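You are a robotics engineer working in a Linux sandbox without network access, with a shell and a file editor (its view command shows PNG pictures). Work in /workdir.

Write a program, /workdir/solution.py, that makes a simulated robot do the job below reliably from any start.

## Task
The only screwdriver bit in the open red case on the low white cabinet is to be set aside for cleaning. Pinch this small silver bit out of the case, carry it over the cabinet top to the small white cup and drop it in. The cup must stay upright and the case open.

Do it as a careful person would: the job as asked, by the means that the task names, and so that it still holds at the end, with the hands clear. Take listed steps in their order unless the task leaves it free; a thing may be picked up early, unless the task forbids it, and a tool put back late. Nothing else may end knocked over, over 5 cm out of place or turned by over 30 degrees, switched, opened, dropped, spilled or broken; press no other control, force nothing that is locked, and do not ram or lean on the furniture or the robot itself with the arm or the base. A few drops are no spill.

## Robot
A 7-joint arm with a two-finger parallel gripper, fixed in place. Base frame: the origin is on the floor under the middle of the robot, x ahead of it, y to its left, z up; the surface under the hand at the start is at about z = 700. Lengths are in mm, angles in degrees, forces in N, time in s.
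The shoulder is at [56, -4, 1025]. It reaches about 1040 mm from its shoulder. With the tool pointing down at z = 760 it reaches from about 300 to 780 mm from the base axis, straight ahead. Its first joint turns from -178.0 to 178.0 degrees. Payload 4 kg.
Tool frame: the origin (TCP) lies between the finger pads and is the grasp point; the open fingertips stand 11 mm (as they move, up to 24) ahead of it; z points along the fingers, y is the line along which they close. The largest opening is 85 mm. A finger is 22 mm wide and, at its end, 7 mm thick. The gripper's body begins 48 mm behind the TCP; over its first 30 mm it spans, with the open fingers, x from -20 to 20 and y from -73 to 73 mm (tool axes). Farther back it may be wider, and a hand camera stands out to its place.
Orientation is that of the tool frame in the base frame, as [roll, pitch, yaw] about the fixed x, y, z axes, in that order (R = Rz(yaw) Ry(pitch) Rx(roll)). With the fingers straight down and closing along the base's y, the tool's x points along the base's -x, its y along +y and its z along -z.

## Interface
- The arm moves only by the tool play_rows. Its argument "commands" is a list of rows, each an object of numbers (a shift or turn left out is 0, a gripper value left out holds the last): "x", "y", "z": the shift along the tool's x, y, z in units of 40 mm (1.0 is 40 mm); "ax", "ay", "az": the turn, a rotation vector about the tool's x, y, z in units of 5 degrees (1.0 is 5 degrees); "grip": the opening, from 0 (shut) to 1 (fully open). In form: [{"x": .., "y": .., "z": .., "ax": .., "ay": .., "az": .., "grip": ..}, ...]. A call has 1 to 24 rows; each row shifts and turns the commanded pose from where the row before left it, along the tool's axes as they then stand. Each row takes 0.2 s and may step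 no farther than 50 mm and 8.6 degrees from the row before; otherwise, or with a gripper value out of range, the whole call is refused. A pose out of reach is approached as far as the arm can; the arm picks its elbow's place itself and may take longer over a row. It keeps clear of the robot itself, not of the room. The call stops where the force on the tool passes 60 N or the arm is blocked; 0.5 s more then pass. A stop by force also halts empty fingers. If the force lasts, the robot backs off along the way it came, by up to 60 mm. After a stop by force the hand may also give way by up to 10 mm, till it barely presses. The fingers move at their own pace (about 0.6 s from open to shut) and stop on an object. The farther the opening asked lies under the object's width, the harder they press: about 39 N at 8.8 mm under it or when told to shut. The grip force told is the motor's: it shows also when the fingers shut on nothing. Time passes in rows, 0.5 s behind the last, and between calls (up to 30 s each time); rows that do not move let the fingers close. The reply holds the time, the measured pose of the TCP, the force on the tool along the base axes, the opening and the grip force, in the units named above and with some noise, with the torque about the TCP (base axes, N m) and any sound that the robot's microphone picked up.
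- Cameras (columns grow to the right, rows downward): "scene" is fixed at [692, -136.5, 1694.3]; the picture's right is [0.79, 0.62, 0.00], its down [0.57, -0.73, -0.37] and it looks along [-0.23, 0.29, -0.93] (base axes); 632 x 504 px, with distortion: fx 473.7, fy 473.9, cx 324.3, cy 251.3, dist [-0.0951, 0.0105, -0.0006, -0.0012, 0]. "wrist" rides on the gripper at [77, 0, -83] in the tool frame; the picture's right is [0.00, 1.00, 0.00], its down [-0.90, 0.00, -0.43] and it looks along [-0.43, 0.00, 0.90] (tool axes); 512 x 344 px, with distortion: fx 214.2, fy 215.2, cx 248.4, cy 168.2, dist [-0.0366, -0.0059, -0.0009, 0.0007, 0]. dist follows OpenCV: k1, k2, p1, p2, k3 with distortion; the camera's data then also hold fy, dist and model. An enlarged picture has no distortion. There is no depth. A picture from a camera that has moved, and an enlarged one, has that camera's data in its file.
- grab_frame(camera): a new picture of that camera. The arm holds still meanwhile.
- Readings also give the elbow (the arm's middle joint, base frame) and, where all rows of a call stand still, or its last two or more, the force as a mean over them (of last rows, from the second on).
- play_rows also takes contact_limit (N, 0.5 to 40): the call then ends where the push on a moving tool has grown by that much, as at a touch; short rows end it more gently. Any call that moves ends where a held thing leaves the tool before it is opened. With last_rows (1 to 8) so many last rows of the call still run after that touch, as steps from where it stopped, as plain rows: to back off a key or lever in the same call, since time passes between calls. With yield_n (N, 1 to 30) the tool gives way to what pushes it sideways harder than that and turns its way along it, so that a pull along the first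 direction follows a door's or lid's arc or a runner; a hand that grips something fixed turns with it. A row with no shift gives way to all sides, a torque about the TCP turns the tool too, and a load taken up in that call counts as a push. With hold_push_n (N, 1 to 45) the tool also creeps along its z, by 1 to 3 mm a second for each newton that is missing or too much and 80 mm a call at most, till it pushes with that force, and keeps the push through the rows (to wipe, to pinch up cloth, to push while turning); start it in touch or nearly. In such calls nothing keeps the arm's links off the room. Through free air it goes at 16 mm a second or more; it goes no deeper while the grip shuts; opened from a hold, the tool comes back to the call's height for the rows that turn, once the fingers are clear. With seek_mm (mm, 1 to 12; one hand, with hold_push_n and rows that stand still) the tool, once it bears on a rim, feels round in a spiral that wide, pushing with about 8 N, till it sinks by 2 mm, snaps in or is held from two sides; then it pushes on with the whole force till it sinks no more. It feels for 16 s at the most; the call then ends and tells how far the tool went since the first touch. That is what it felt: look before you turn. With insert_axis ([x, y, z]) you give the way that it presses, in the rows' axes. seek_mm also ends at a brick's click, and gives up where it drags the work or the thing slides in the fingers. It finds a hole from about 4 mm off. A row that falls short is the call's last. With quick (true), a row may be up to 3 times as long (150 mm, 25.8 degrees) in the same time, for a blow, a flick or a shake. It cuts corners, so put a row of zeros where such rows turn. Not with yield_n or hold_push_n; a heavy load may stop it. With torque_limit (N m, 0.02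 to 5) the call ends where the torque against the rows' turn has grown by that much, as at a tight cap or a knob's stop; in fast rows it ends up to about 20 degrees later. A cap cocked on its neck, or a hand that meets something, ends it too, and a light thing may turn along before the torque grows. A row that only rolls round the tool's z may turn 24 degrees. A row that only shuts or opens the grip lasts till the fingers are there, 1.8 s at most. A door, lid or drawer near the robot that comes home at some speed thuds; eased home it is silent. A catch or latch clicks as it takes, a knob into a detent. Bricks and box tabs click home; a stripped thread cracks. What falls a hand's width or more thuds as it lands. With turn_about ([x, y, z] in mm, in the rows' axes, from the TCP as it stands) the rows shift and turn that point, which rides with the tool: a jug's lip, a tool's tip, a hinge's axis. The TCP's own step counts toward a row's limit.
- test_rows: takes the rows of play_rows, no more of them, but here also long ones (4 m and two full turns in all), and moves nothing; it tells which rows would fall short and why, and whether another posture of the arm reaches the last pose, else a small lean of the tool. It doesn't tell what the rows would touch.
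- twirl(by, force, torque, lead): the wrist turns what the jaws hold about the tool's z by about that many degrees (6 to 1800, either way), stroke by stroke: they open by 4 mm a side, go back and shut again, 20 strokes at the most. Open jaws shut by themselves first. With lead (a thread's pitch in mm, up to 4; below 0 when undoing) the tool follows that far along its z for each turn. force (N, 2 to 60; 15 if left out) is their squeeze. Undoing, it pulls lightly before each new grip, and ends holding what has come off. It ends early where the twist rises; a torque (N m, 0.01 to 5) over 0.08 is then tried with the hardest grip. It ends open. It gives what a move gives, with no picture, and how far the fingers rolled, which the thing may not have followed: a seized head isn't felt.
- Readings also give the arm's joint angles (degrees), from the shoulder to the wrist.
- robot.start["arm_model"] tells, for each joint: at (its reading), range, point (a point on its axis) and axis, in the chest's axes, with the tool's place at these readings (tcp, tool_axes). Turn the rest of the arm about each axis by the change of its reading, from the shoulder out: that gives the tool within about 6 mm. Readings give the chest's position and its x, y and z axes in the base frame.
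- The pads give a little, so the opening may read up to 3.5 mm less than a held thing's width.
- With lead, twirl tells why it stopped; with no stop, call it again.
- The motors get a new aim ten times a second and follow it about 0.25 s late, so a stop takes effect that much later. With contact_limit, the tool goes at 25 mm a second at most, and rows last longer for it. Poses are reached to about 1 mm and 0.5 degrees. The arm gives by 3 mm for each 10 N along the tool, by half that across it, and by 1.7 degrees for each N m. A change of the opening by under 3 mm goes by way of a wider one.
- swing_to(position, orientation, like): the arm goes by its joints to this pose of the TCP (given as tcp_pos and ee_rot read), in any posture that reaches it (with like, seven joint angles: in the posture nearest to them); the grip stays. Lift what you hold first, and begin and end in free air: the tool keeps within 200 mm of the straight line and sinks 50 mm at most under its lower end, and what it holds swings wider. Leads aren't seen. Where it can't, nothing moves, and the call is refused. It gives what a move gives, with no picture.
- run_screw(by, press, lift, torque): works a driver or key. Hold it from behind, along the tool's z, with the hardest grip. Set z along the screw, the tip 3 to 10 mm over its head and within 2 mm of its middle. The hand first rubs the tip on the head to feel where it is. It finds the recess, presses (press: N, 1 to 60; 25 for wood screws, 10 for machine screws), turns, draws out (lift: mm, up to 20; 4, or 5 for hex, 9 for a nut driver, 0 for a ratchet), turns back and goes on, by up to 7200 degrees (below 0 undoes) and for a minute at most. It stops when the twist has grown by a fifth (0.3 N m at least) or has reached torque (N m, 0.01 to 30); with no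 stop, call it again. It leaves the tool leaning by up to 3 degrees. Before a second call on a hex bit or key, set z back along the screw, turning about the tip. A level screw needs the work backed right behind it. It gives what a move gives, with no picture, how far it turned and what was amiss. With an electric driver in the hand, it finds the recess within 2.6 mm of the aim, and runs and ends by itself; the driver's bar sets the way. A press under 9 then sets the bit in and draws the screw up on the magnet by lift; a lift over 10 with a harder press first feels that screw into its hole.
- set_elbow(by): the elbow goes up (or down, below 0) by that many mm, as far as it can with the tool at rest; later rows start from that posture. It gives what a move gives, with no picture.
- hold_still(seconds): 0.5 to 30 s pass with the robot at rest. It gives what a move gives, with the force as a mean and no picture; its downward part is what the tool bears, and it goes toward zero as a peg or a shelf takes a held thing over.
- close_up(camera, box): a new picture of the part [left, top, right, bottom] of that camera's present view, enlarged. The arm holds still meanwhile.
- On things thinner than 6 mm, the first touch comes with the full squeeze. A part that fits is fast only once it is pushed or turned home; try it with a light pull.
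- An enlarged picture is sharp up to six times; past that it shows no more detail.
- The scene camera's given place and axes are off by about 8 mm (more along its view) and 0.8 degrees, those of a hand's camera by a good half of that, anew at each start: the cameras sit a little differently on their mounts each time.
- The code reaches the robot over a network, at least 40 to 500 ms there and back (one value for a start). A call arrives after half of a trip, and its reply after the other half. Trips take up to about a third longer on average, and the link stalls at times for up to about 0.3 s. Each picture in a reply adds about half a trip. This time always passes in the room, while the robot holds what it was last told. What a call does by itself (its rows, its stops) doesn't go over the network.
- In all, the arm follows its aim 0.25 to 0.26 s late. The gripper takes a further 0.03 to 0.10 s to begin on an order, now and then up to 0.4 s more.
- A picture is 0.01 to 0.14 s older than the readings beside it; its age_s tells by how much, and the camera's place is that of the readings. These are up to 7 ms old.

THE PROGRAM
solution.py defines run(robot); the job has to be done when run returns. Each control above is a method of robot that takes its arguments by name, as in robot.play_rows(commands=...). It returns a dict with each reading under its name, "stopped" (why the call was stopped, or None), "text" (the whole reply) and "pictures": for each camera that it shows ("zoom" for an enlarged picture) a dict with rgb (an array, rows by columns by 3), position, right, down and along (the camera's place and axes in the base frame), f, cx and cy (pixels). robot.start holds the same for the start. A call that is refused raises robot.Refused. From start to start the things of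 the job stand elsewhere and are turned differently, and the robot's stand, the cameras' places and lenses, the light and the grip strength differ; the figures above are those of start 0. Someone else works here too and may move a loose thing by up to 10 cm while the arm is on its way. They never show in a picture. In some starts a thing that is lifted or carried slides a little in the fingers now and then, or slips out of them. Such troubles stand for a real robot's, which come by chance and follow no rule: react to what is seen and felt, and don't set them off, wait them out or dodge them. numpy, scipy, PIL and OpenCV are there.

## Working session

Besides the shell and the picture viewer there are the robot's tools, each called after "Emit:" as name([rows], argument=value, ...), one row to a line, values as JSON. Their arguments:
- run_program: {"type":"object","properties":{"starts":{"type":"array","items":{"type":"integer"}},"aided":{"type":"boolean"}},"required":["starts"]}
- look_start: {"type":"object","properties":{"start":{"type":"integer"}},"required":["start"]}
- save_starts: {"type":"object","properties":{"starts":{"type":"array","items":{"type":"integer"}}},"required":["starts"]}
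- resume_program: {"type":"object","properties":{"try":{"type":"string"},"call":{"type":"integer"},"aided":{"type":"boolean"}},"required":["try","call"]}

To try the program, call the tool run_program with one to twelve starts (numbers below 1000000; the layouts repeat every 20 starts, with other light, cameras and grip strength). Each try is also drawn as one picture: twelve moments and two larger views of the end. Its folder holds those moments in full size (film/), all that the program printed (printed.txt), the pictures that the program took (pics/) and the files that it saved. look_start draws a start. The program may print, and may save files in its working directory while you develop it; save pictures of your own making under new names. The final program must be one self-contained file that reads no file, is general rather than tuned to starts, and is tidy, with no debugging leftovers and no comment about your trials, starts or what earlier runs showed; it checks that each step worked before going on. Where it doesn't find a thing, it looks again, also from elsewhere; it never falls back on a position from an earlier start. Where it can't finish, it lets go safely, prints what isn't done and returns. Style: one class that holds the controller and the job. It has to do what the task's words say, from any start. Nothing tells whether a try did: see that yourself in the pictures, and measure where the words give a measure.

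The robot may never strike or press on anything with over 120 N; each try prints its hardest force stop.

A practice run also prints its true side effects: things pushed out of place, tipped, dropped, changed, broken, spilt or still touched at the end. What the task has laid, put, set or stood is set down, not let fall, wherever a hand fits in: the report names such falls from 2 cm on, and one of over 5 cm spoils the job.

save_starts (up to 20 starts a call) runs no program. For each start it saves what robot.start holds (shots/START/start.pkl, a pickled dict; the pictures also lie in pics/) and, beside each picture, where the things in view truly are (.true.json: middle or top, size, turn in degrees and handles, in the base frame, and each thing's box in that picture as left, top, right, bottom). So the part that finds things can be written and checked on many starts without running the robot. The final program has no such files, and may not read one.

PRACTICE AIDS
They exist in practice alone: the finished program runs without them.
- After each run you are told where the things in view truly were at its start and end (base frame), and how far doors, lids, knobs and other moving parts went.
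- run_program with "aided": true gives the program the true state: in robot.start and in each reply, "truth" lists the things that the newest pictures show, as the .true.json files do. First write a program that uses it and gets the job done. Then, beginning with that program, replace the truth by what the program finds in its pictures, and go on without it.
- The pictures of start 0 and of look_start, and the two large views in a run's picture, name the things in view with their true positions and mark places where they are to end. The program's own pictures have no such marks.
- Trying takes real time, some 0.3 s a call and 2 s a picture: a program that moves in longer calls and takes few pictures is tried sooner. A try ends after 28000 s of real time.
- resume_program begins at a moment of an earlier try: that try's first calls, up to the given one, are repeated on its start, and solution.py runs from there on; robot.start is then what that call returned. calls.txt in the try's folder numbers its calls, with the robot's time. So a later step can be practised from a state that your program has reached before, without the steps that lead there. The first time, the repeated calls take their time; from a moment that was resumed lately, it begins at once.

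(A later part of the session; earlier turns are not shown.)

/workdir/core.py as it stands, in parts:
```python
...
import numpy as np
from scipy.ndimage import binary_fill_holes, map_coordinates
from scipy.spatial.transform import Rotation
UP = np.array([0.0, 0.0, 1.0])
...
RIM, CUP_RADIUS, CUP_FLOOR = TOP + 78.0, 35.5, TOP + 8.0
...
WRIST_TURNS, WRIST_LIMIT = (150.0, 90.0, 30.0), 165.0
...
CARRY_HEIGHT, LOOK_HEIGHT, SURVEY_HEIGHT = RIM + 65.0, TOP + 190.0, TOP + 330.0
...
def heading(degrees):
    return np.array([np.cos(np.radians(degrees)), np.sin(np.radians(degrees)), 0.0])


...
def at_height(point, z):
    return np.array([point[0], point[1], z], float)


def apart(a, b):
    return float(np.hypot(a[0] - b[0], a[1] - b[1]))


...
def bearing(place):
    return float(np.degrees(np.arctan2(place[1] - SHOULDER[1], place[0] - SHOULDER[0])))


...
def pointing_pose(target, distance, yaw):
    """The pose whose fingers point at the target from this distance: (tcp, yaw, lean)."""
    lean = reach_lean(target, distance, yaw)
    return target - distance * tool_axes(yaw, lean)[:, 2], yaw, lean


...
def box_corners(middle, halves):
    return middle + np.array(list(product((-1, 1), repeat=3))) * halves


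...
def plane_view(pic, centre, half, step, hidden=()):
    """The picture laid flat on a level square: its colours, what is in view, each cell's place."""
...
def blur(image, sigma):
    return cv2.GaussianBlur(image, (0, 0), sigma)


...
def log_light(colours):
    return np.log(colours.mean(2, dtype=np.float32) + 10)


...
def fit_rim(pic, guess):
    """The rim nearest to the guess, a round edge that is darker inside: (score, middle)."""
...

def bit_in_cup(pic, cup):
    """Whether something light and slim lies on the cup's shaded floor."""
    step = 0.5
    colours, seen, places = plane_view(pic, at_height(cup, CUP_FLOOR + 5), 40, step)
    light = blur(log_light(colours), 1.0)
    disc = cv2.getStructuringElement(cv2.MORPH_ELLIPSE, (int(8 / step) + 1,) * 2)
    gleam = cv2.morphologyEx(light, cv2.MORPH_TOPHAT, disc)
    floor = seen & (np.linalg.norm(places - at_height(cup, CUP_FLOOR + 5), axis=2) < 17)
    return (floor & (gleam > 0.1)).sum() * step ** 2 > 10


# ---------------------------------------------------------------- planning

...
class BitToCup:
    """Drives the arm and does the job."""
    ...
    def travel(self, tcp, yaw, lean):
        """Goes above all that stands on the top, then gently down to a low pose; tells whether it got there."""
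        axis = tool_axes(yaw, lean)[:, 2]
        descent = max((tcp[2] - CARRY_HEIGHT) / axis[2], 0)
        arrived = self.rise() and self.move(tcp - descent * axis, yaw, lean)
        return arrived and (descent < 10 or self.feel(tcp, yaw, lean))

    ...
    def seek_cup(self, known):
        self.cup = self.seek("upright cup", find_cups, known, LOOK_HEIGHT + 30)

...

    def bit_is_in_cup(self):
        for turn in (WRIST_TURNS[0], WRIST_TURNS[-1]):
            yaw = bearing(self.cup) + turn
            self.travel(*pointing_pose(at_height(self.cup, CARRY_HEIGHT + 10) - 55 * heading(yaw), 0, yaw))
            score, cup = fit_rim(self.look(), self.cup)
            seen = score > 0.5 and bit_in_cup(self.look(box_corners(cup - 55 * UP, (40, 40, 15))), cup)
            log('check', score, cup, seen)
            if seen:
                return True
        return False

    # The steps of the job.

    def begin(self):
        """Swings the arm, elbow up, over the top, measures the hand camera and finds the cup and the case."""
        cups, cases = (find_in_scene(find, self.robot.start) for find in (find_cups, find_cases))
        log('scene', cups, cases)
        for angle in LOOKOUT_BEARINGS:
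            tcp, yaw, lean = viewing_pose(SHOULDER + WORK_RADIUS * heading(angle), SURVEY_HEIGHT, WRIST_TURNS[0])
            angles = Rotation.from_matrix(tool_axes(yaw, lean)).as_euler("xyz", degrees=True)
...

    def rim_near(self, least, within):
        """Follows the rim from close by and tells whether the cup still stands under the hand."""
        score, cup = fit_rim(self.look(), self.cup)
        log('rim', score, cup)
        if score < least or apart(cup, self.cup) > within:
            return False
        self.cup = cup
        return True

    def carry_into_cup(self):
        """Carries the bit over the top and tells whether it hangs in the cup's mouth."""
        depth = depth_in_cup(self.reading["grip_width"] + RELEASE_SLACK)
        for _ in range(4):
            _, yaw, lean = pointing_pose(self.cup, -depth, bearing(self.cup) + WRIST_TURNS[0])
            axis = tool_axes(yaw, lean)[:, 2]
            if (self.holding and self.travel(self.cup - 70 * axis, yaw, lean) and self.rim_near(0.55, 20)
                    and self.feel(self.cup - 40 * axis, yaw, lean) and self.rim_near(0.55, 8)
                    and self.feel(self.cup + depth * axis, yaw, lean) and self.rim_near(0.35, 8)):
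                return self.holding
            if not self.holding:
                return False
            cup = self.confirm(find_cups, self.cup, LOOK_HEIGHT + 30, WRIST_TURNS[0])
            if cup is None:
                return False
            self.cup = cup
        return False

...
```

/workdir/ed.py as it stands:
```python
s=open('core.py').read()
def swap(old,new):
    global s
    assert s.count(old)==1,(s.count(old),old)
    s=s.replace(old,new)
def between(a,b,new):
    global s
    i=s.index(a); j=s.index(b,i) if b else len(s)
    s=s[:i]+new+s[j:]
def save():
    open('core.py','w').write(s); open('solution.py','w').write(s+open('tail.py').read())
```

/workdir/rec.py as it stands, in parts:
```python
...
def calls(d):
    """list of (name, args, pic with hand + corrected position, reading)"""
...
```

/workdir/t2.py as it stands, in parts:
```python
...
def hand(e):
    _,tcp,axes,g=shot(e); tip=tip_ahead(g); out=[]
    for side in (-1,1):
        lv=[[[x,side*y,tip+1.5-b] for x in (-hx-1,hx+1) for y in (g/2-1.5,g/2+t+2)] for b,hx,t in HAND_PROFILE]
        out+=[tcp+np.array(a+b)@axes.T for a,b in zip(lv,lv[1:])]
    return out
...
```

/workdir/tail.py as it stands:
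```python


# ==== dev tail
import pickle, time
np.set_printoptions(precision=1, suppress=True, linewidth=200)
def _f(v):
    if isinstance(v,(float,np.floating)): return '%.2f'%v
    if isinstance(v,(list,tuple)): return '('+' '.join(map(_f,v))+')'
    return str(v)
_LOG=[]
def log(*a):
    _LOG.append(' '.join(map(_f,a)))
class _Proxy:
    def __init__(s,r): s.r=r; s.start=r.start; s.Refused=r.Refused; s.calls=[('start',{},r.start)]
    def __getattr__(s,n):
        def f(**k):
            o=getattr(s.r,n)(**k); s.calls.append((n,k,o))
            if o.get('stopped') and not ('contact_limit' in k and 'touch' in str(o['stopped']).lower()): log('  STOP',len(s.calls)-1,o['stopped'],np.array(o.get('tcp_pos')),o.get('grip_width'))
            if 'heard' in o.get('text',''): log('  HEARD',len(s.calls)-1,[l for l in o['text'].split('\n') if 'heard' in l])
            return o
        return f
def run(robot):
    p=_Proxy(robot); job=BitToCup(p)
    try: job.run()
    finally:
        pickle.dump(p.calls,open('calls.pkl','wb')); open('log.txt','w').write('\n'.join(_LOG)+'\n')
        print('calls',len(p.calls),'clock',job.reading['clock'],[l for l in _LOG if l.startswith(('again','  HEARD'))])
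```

View /workdir/v/a.png

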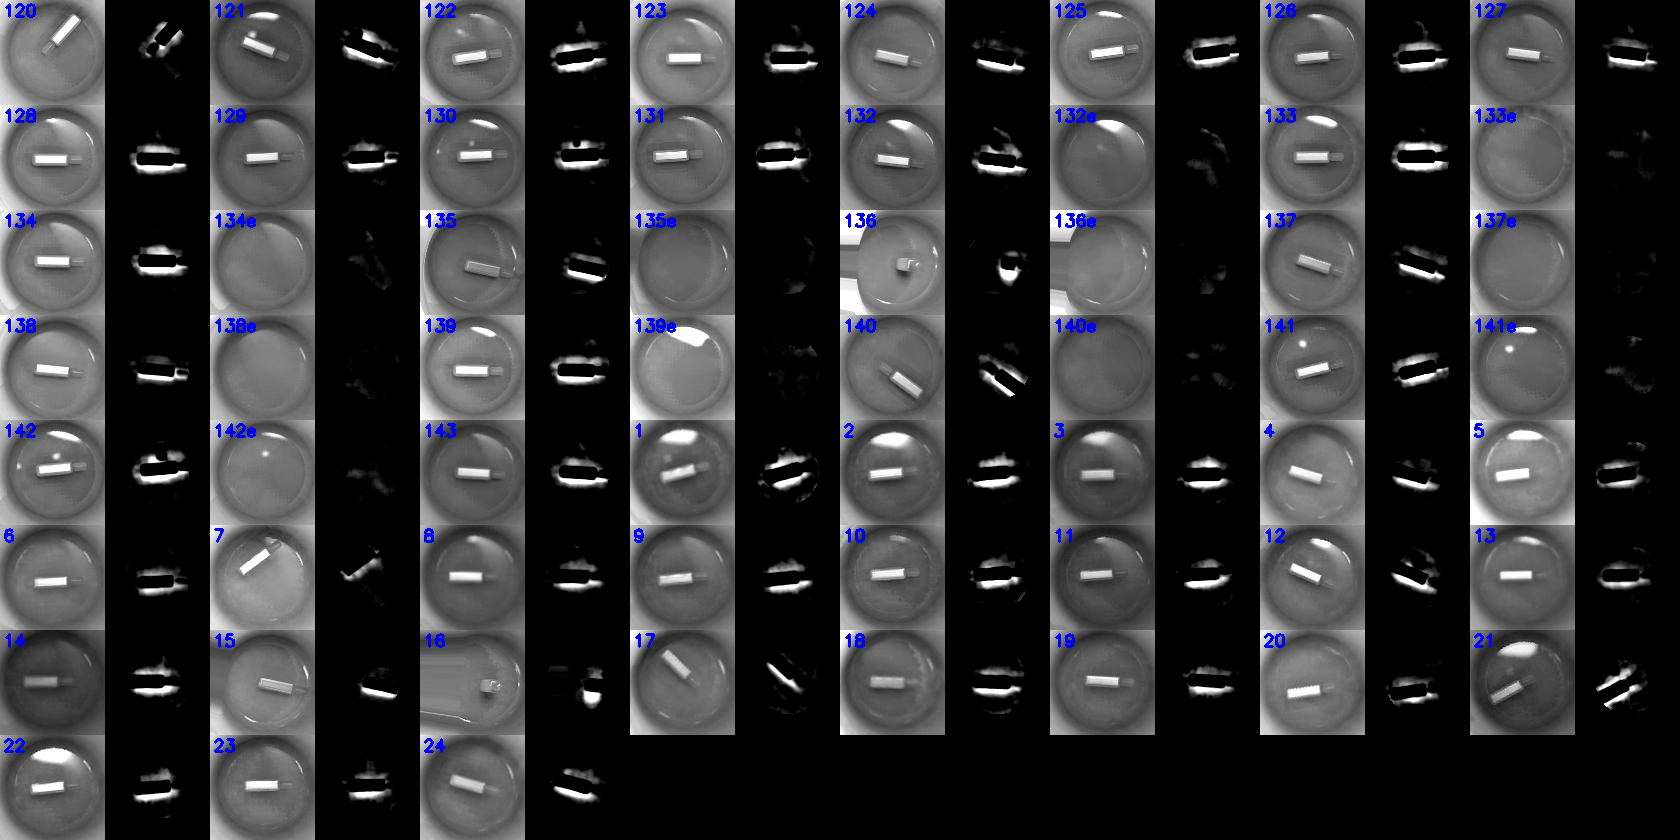

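```bash
cd /workdir && python - <<'EOF'
from ed import *
swap("from scipy.ndimage import binary_fill_holes, map_coordinates","from scipy.ndimage import binary_fill_holes, map_coordinates, percentile_filter")
between('def bit_in_cup','# ---------------------------------------------------------------- planning','''def bit_in_cup(pic, cup):
    """Whether something casts a shadow on the cup's even floor; glints alone do not count."""
    step, middle = 0.5, at_height(cup, CUP_FLOOR + 2)
    colours, seen, places = plane_view(pic, middle, 26, step)
    light = blur(log_light(colours), 0.5 / step)
    shadow = percentile_filter(light, 40, size=int(13 / step)) - light > 0.06
    return (shadow & seen & (np.linalg.norm(places - middle, axis=2) < 16)).sum() * step ** 2 > 15


''')
between('    def bit_is_in_cup','    # The steps of the job.','''    def rim_near(self, least, within):
        """Follows the rim from close by and tells whether the cup still stands under the hand."""
        score, cup = fit_rim(self.look(), self.cup)
        log('rim', score, cup)
        if score < least or apart(cup, self.cup) > within:
            return False
        self.cup = cup
        return True

    def bit_is_in_cup(self):
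        """Looks straight down into the cup, from several sides if need be."""
        for turn in WRIST_TURNS:
            yaw = bearing(self.cup) + turn
            self.travel(*pointing_pose(at_height(self.cup, CARRY_HEIGHT + 10) - 55 * heading(yaw), 0, yaw))
            if not self.rim_near(0.6, 20):
                self.seek_cup([self.cup])
            elif bit_in_cup(self.look(box_corners(self.cup - 55 * UP, (40, 40, 15))), self.cup):
                return True
        return False

''')
import ed
i=ed.s.rindex('    def rim_near'); j=ed.s.index('    def carry_into_cup'); ed.s=ed.s[:i]+ed.s[j:]
save()
EOF
cat > h_slip.py <<'EOF'

_look=BitToCup.look; _T={}
def look(self,area=None):
    p=_look(self,area)
    for t in self.robot.calls[-1][2].get('truth',[]):
        n=t['name']; c=np.array(t['centre'])
        if n in _T and np.linalg.norm(c-_T[n])>4 and not (n=='driver bit' and self.holding):
            log('TRUTH',n,c,t.get('yaw'),t.get('tilt'))
            if n!='driver bit': print('MOVED',n,_T[n],c,self.tcp)
        _T[n]=c
    return p
BitToCup.look=look
def run(robot):
    p=_Proxy(robot); job=BitToCup(p)
    rng=np.random.default_rng(int(abs(robot.start['tcp_pos'][0]*10)))
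    slips=list(SLIPS(rng))
    play=p.play_rows; state=dict(gone=0.0)
    def play_rows(commands,**k):
        if not job.holding: state['gone']=0.0
        elif slips and 'x' in commands[0]:
            for i,r in enumerate(commands):
                state['gone']+=40*np.linalg.norm([r['x'],r['y'],r['z']])
                total=115+apart(job.taken_from[0],job.cup)+40
                if state['gone']>(slips[0]*total if slips[0]<=1 else slips[0]):
                    slips.pop(0)
                    rows=commands[:i]+[dict(r,grip=16/85)]+commands[i+1:i+2]
                    play(commands=rows[:24]); o=play(commands=[{'grip':0}])
                    print('SLIP at',np.array(o['tcp_pos'])); log('SLIP',np.array(o['tcp_pos']))
                    return dict(o,stopped='slip')
        return play(commands=commands,**k)
    p.play_rows=play_rows
    try: job.run()
    finally:
        pickle.dump(p.calls,open('calls.pkl','wb')); open('log.txt','w').write('\n'.join(_LOG)+'\n')
        print('calls',len(p.calls),'clock',job.reading['clock'],[l for l in _LOG if l.startswith(('again','TRUTH driver'))])
EOF
(cat core.py tail.py h_slip.py; echo "SLIPS=lambda rng:[rng.uniform(0.02,1.0)]") > solution.py
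```

```text
(no output)
```

Emit:
run_program(starts=[144,145,146,147,148,149,150,151,152,153,154,155], aided=true)

```text
start 144: the program ran to its end; ended at 479 s after 167 calls; force stops 0; side effects: none; picture: runs/009_start144/film.png
truly, at the start (base frame, mm): driver bit middle [739.0, -37.0, 707.0], turned -124.0 degrees; small white cup middle [517.0, 472.0, 739.0], turned 109.0 degrees; coiled cable middle [606.0, 6.0, 708.0]; power brick middle [382.0, 117.0, 715.0], turned -135.0 degrees; drive cable middle [507.0, -117.0, 608.0]
truly, at the end (base frame, mm): driver bit middle [692.0, 13.0, 703.0], turned 67.0 degrees; small white cup middle [517.0, 472.0, 739.0], turned 109.0 degrees; bit case lid middle [807.0, -47.0, 752.0], turned to 120.0 degrees (shut 0.0, open 120.0); bit case middle [768.0, -7.0, 710.0], turned -135.0 degrees; coiled cable middle [606.0, 6.0, 708.0]; drive cable middle [507.0, -117.0, 608.0]
truly, parts that move: bit case lid turns from 0 (shut) to 120 (open) degrees: 120 at the start, 120 to 120 on the way, 120 at the end
SLIP at [691.   73.  844.7]
Not done: the bit is not known to be in the cup (7 attempts failed).
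calls 168 clock 478.6 ['again carry [691.   73.  844.7]', 'TRUTH driver bit [692.  13. 703.] 67.00 90', 'again pinch [ 734.1 -122.6  774.5]', 'again pinch [ 790.7 -137.   772.8]', 'again pinch [ 735.6 -132.   774.2]', 'again pinch [689.7  14.4 774.8]', 'again pinch [ 728.1 -102.5  775.9]', 'again pinch [ 852.5 -152.8  759.7]']

start 145: the program ran to its end; ended at 81 s after 49 calls; force stops 0; side effects: none; picture: runs/009_start145/film.png
truly, at the start (base frame, mm): driver bit middle [774.0, -72.0, 707.0], turned -124.0 degrees; small white cup middle [460.0, 164.0, 739.0], turned 48.0 degrees; power brick middle [417.0, 81.0, 715.0], turned -135.0 degrees
truly, at the end (base frame, mm): driver bit middle [460.0, 165.0, 711.0], turned -100.0 degrees; small white cup middle [460.0, 164.0, 739.0], turned 48.0 degrees; power brick middle [417.0, 81.0, 715.0], turned -135.0 degrees; coiled cable middle [642.0, -29.0, 708.0]; bit case middle [804.0, -42.0, 710.0], turned -135.0 degrees; thin lead middle [479.0, -91.0, 582.0]; drive cable middle [542.0, -152.0, 608.0]; bit case lid middle [844.0, -81.0, 752.0], turned to 120.0 degrees (shut 0.0, open 120.0)
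truly, parts that move: bit case lid turns from 0 (shut) to 120 (open) degrees: 120 at the start, 120 to 120 on the way, 120 at the end
SLIP at [771.4 -67.1 843.7]
Done: the bit lies in the cup.
calls 50 clock 81.1 ['again carry [771.4 -67.1 843.7]', 'TRUTH driver bit [776. -68. 707.] -122.00 0', 'TRUTH driver bit [460. 165. 711.] -100.00 0']

start 146: the program ran to its end; ended at 72 s after 47 calls; force stops 0; side effects: none; picture: runs/009_start146/film.png
truly, at the start (base frame, mm): driver bit middle [739.0, -37.0, 707.0], turned -124.0 degrees; small white cup middle [588.0, 262.0, 739.0], turned -124.0 degrees; power brick middle [382.0, 117.0, 715.0], turned -135.0 degrees
truly, at the end (base frame, mm): driver bit middle [588.0, 262.0, 711.0], turned -94.0 degrees; small white cup middle [588.0, 262.0, 739.0], turned -124.0 degrees; coiled cable middle [606.0, 6.0, 708.0]; power brick middle [382.0, 117.0, 715.0], turned -135.0 degrees; bit case middle [768.0, -7.0, 710.0], turned -135.0 degrees; bit case lid middle [807.0, -47.0, 752.0], turned to 120.0 degrees (shut 0.0, open 120.0)
truly, parts that move: bit case lid turns from 0 (shut) to 120 (open) degrees: 120 at the start, 120 to 120 on the way, 120 at the end
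SLIP at [626.3 189.3 843.9]
Done: the bit lies in the cup.
calls 48 clock 72.3 ['again carry [626.3 189.3 843.9]', 'TRUTH driver bit [647. 151. 703.] -104.00 0', 'TRUTH driver bit [588. 262. 711.] -94.00 0']

start 147: the program ran to its end; ended at 91 s after 47 calls; force stops 0; side effects: none; picture: runs/009_start147/film.png
truly, at the start (base frame, mm): driver bit middle [774.0, -1.0, 707.0], turned -124.0 degrees; small white cup middle [531.0, 374.0, 739.0], turned 40.0 degrees; power brick middle [417.0, 152.0, 715.0], turned -135.0 degrees
truly, at the end (base frame, mm): driver bit middle [530.0, 374.0, 711.0], turned -82.0 degrees; small white cup middle [531.0, 374.0, 739.0], turned 40.0 degrees; power brick middle [417.0, 152.0, 715.0], turned -135.0 degrees; coiled cable middle [642.0, 41.0, 708.0]
truly, parts that move: bit case lid turns from 0 (shut) to 120 (open) degrees: 120 at the start, 120 to 120 on the way, 120 at the end
SLIP at [609.8 249.7 845.8]
Done: the bit lies in the cup.
calls 48 clock 90.9 ['again carry [609.8 249.7 845.8]', 'TRUTH driver bit [633. 224. 703.] -100.00 0', 'TRUTH driver bit [530. 374. 711.] -82.00 0']

start 148: the program ran to its end; ended at 408 s after 169 calls; force stops 0; side effects: none; picture: runs/009_start148/film.png
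truly, at the start (base frame, mm): driver bit middle [739.0, -37.0, 707.0], turned -124.0 degrees; small white cup middle [533.0, 272.0, 739.0], turned 79.0 degrees; coiled cable middle [606.0, 6.0, 708.0]; drive cable middle [507.0, -117.0, 608.0]; bit case lid middle [807.0, -46.0, 752.0], turned to 120.0 degrees (shut 0.0, open 120.0); bit case middle [768.0, -7.0, 710.0], turned -135.0 degrees; power brick middle [382.0, 117.0, 715.0], turned -135.0 degrees
truly, at the end (base frame, mm): driver bit middle [690.0, 15.0, 703.0], turned 99.0 degrees; small white cup middle [533.0, 272.0, 739.0], turned 79.0 degrees; bit case lid middle [808.0, -45.0, 752.0], turned to 120.0 degrees (shut 0.0, open 120.0); bit case middle [769.0, -6.0, 710.0], turned -135.0 degrees; coiled cable middle [606.0, 6.0, 708.0]; drive cable middle [507.0, -117.0, 608.0]; power brick middle [382.0, 117.0, 715.0], turned -135.0 degrees; thin lead middle [443.0, -56.0, 582.0]
truly, parts that move: bit case lid turns from 0 (shut) to 120 (open) degrees: 120 at the start, 120 to 120 on the way, 120 at the end
SLIP at [675.4  61.8 843.9]
Not done: the bit is not known to be in the cup (7 attempts failed).
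calls 170 clock 407.9 ['again carry [675.4  61.8 843.9]', 'TRUTH driver bit [690.  15. 703.] 99.00 90', 'again pinch [ 730.9 -116.5  773.5]', 'again pinch [730.5 -96.6 774.4]', 'again pinch [ 789.4 -137.5  776.5]', 'again pinch [ 851.5 -157.9  756.4]', 'again pinch [556.4  36.7 773.9]', 'again pinch [729.   20.5 774.4]']

start 149: the program ran to its end; ended at 83 s after 49 calls; force stops 0; side effects: none; picture: runs/009_start149/film.png
truly, at the start (base frame, mm): driver bit middle [739.0, -37.0, 707.0], turned -124.0 degrees; small white cup middle [596.0, 271.0, 739.0], turned 126.0 degrees; power brick middle [382.0, 117.0, 715.0], turned -135.0 degrees
truly, at the end (base frame, mm): driver bit middle [598.0, 270.0, 711.0], turned -93.0 degrees; small white cup middle [596.0, 271.0, 739.0], turned 126.0 degrees; coiled cable middle [606.0, 6.0, 708.0]; bit case middle [769.0, -6.0, 710.0], turned -135.0 degrees; power brick middle [382.0, 117.0, 715.0], turned -135.0 degrees; bit case lid middle [808.0, -45.0, 752.0], turned to 120.0 degrees (shut 0.0, open 120.0)
truly, parts that move: bit case lid turns from 0 (shut) to 120 (open) degrees: 120 at the start, 120 to 120 on the way, 120 at the end
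SLIP at [738.  -32.7 843.7]
Done: the bit lies in the cup.
calls 50 clock 82.7 ['again carry [738.  -32.7 843.7]', 'TRUTH driver bit [598. 270. 711.] -93.00 0']

start 150: the program ran to its end; ended at 402 s after 170 calls; force stops 0; side effects: none; picture: runs/009_start150/film.png
truly, at the start (base frame, mm): driver bit middle [739.0, -37.0, 707.0], turned -124.0 degrees; small white cup middle [525.0, 231.0, 739.0], turned 97.0 degrees; power brick middle [382.0, 117.0, 715.0], turned -135.0 degrees
truly, at the end (base frame, mm): driver bit middle [739.0, 23.0, 703.0], turned 79.0 degrees; small white cup middle [525.0, 231.0, 739.0], turned 97.0 degrees; bit case lid middle [808.0, -46.0, 752.0], turned to 120.0 degrees (shut 0.0, open 120.0); bit case middle [769.0, -6.0, 710.0], turned -135.0 degrees; coiled cable middle [606.0, 6.0, 708.0]; drive cable middle [507.0, -117.0, 608.0]
truly, parts that move: bit case lid turns from 0 (shut) to 120 (open) degrees: 120 at the start, 120 to 120 on the way, 120 at the end
SLIP at [685.5  33.7 843.8]
Not done: the bit is not known to be in the cup (7 attempts failed).
calls 171 clock 401.9 ['again carry [685.5  33.7 843.8]', 'TRUTH driver bit [739.  23. 703.] 79.00 90', 'again pinch [ 740.1 -124.9  775.3]', 'again pinch [ 792.5 -135.   774.7]', 'again pinch [736.3  38.2 774.9]', 'again pinch [ 729.9 -102.3  776.1]', 'again pinch [ 715.8 -131.8  775.9]', 'again pinch [ 858.5 -161.2  756.4]']

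start 151: the program ran to its end; ended at 46 s after 29 calls; force stops 0; side effects: none; picture: runs/009_start151/film.png
truly, at the start (base frame, mm): driver bit middle [774.0, -1.0, 707.0], turned -124.0 degrees; small white cup middle [638.0, 287.0, 739.0], turned 42.0 degrees; power brick middle [417.0, 152.0, 715.0], turned -135.0 degrees; coiled cable middle [642.0, 41.0, 708.0]
truly, at the end (base frame, mm): driver bit middle [640.0, 285.0, 711.0], turned -92.0 degrees; small white cup middle [638.0, 287.0, 739.0], turned 42.0 degrees; coiled cable middle [642.0, 41.0, 708.0]; bit case middle [803.0, 29.0, 710.0], turned -135.0 degrees; power brick middle [417.0, 152.0, 715.0], turned -135.0 degrees; bit case lid middle [843.0, -10.0, 752.0], turned to 120.0 degrees (shut 0.0, open 120.0)
truly, parts that move: bit case lid turns from 0 (shut) to 120 (open) degrees: 120 at the start, 120 to 120 on the way, 120 at the end
SLIP at [637.8 286.5 827.7]
Done: the bit lies in the cup.
calls 30 clock 45.6 ['TRUTH driver bit [640. 285. 711.] -92.00 0']

start 152: the program ran to its end; ended at 391 s after 164 calls; force stops 0; side effects: none; picture: runs/009_start152/film.png
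truly, at the start (base frame, mm): driver bit middle [774.0, -1.0, 707.0], turned -124.0 degrees; small white cup middle [511.0, 326.0, 739.0], turned -1.0 degrees; power brick middle [417.0, 152.0, 715.0], turned -135.0 degrees
truly, at the end (base frame, mm): driver bit middle [518.0, 289.0, 703.0], turned -75.0 degrees; small white cup middle [511.0, 326.0, 739.0], turned -1.0 degrees; bit case lid middle [843.0, -11.0, 752.0], turned to 120.0 degrees (shut 0.0, open 120.0); bit case middle [803.0, 29.0, 710.0], turned -135.0 degrees; coiled cable middle [642.0, 41.0, 708.0]; drive cable middle [542.0, -81.0, 608.0]; thin lead middle [479.0, -20.0, 582.0]
truly, parts that move: bit case lid turns from 0 (shut) to 120 (open) degrees: 120 at the start, 120 to 120 on the way, 120 at the end
SLIP at [510.4 327.8 849.4]
Not done: the bit is not known to be in the cup (7 attempts failed).
calls 165 clock 391.1 ['TRUTH driver bit [518. 289. 703.] -75.00 0', 'again carry [510.4 327.8 849.4]', 'again pinch [765.4 -97.9 773.9]', 'again pinch [885.5 115.4 757.8]', 'again pinch [753.6 -92.7 774.9]', 'again pinch [ 874.9 -129.7  791.7]', 'again pinch [765.2 -62.7 776.9]', 'again pinch [751.2 -87.8 776.1]']

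start 153: the program ran to its end; ended at 97 s after 49 calls; force stops 0; side effects: none; picture: runs/009_start153/film.png
truly, at the start (base frame, mm): driver bit middle [739.0, -37.0, 707.0], turned -124.0 degrees; small white cup middle [416.0, 200.0, 739.0], turned -127.0 degrees; coiled cable middle [606.0, 6.0, 708.0]; power brick middle [382.0, 117.0, 715.0], turned -135.0 degrees; drive cable middle [507.0, -117.0, 608.0]
truly, at the end (base frame, mm): driver bit middle [417.0, 200.0, 711.0], turned -93.0 degrees; small white cup middle [416.0, 200.0, 739.0], turned -127.0 degrees; power brick middle [382.0, 117.0, 715.0], turned -135.0 degrees; coiled cable middle [606.0, 6.0, 708.0]; bit case middle [770.0, -6.0, 710.0], turned -135.0 degrees; thin lead middle [443.0, -56.0, 582.0]; drive cable middle [507.0, -117.0, 608.0]
truly, parts that move: bit case lid turns from 0 (shut) to 120 (open) degrees: 120 at the start, 120 to 120 on the way, 120 at the end
SLIP at [738.1 -32.8 843.1]
Done: the bit lies in the cup.
calls 50 clock 97.3 ['again carry [738.1 -32.8 843.1]', 'TRUTH driver bit [742. -32. 707.] -119.00 0', 'TRUTH driver bit [417. 200. 711.] -93.00 0']

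start 154: the program ran to its end; ended at 365 s after 143 calls; force stops 0; side effects: none; picture: runs/009_start154/film.png
truly, at the start (base frame, mm): driver bit middle [774.0, -1.0, 707.0], turned -124.0 degrees; small white cup middle [600.0, 318.0, 739.0], turned 69.0 degrees; power brick middle [417.0, 152.0, 715.0], turned -135.0 degrees; coiled cable middle [642.0, 41.0, 708.0]
truly, at the end (base frame, mm): driver bit middle [649.0, 270.0, 703.0], turned 168.0 degrees; small white cup middle [600.0, 318.0, 739.0], turned 69.0 degrees; bit case lid middle [844.0, -10.0, 752.0], turned to 120.0 degrees (shut 0.0, open 120.0); bit case middle [804.0, 29.0, 710.0], turned -135.0 degrees; coiled cable middle [642.0, 41.0, 708.0]; drive cable middle [542.0, -81.0, 608.0]; thin lead middle [479.0, -20.0, 582.0]
truly, parts that move: bit case lid turns from 0 (shut) to 120 (open) degrees: 120 at the start, 120 to 120 on the way, 120 at the end
SLIP at [600.5 318.7 849.1]
Not done: the bit is not known to be in the cup (7 attempts failed).
calls 144 clock 364.6 ['TRUTH driver bit [649. 270. 703.] 168.00 90', 'again carry [600.5 318.7 849.1]', 'again pinch [766.  -96.5 773.1]', 'again pinch [767.5 -76.3 772.7]', 'again pinch [ 882.9 -126.6  772.7]', 'again pinch [647.8 271.7 773.9]', 'again pinch [890.1 121.5 758.1]', 'again pinch [754.5 -87.3 776.2]']

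start 155: the program ran to its end; ended at 50 s after 29 calls; force stops 0; side effects: none; picture: runs/009_start155/film.png
truly, at the start (base frame, mm): driver bit middle [739.0, -37.0, 707.0], turned -124.0 degrees; small white cup middle [612.0, 497.0, 739.0], turned 163.0 degrees; power brick middle [382.0, 117.0, 715.0], turned -135.0 degrees
truly, at the end (base frame, mm): driver bit middle [619.0, 491.0, 711.0], turned -148.0 degrees; small white cup middle [612.0, 497.0, 739.0], turned 163.0 degrees
truly, parts that move: bit case lid turns from 0 (shut) to 120 (open) degrees: 120 at the start, 120 to 120 on the way, 120 at the end
SLIP at [609.  495.1 822. ]
Done: the bit lies in the cup.
calls 30 clock 50.2 ['TRUTH driver bit [619. 491. 711.] -148.00 90']
```

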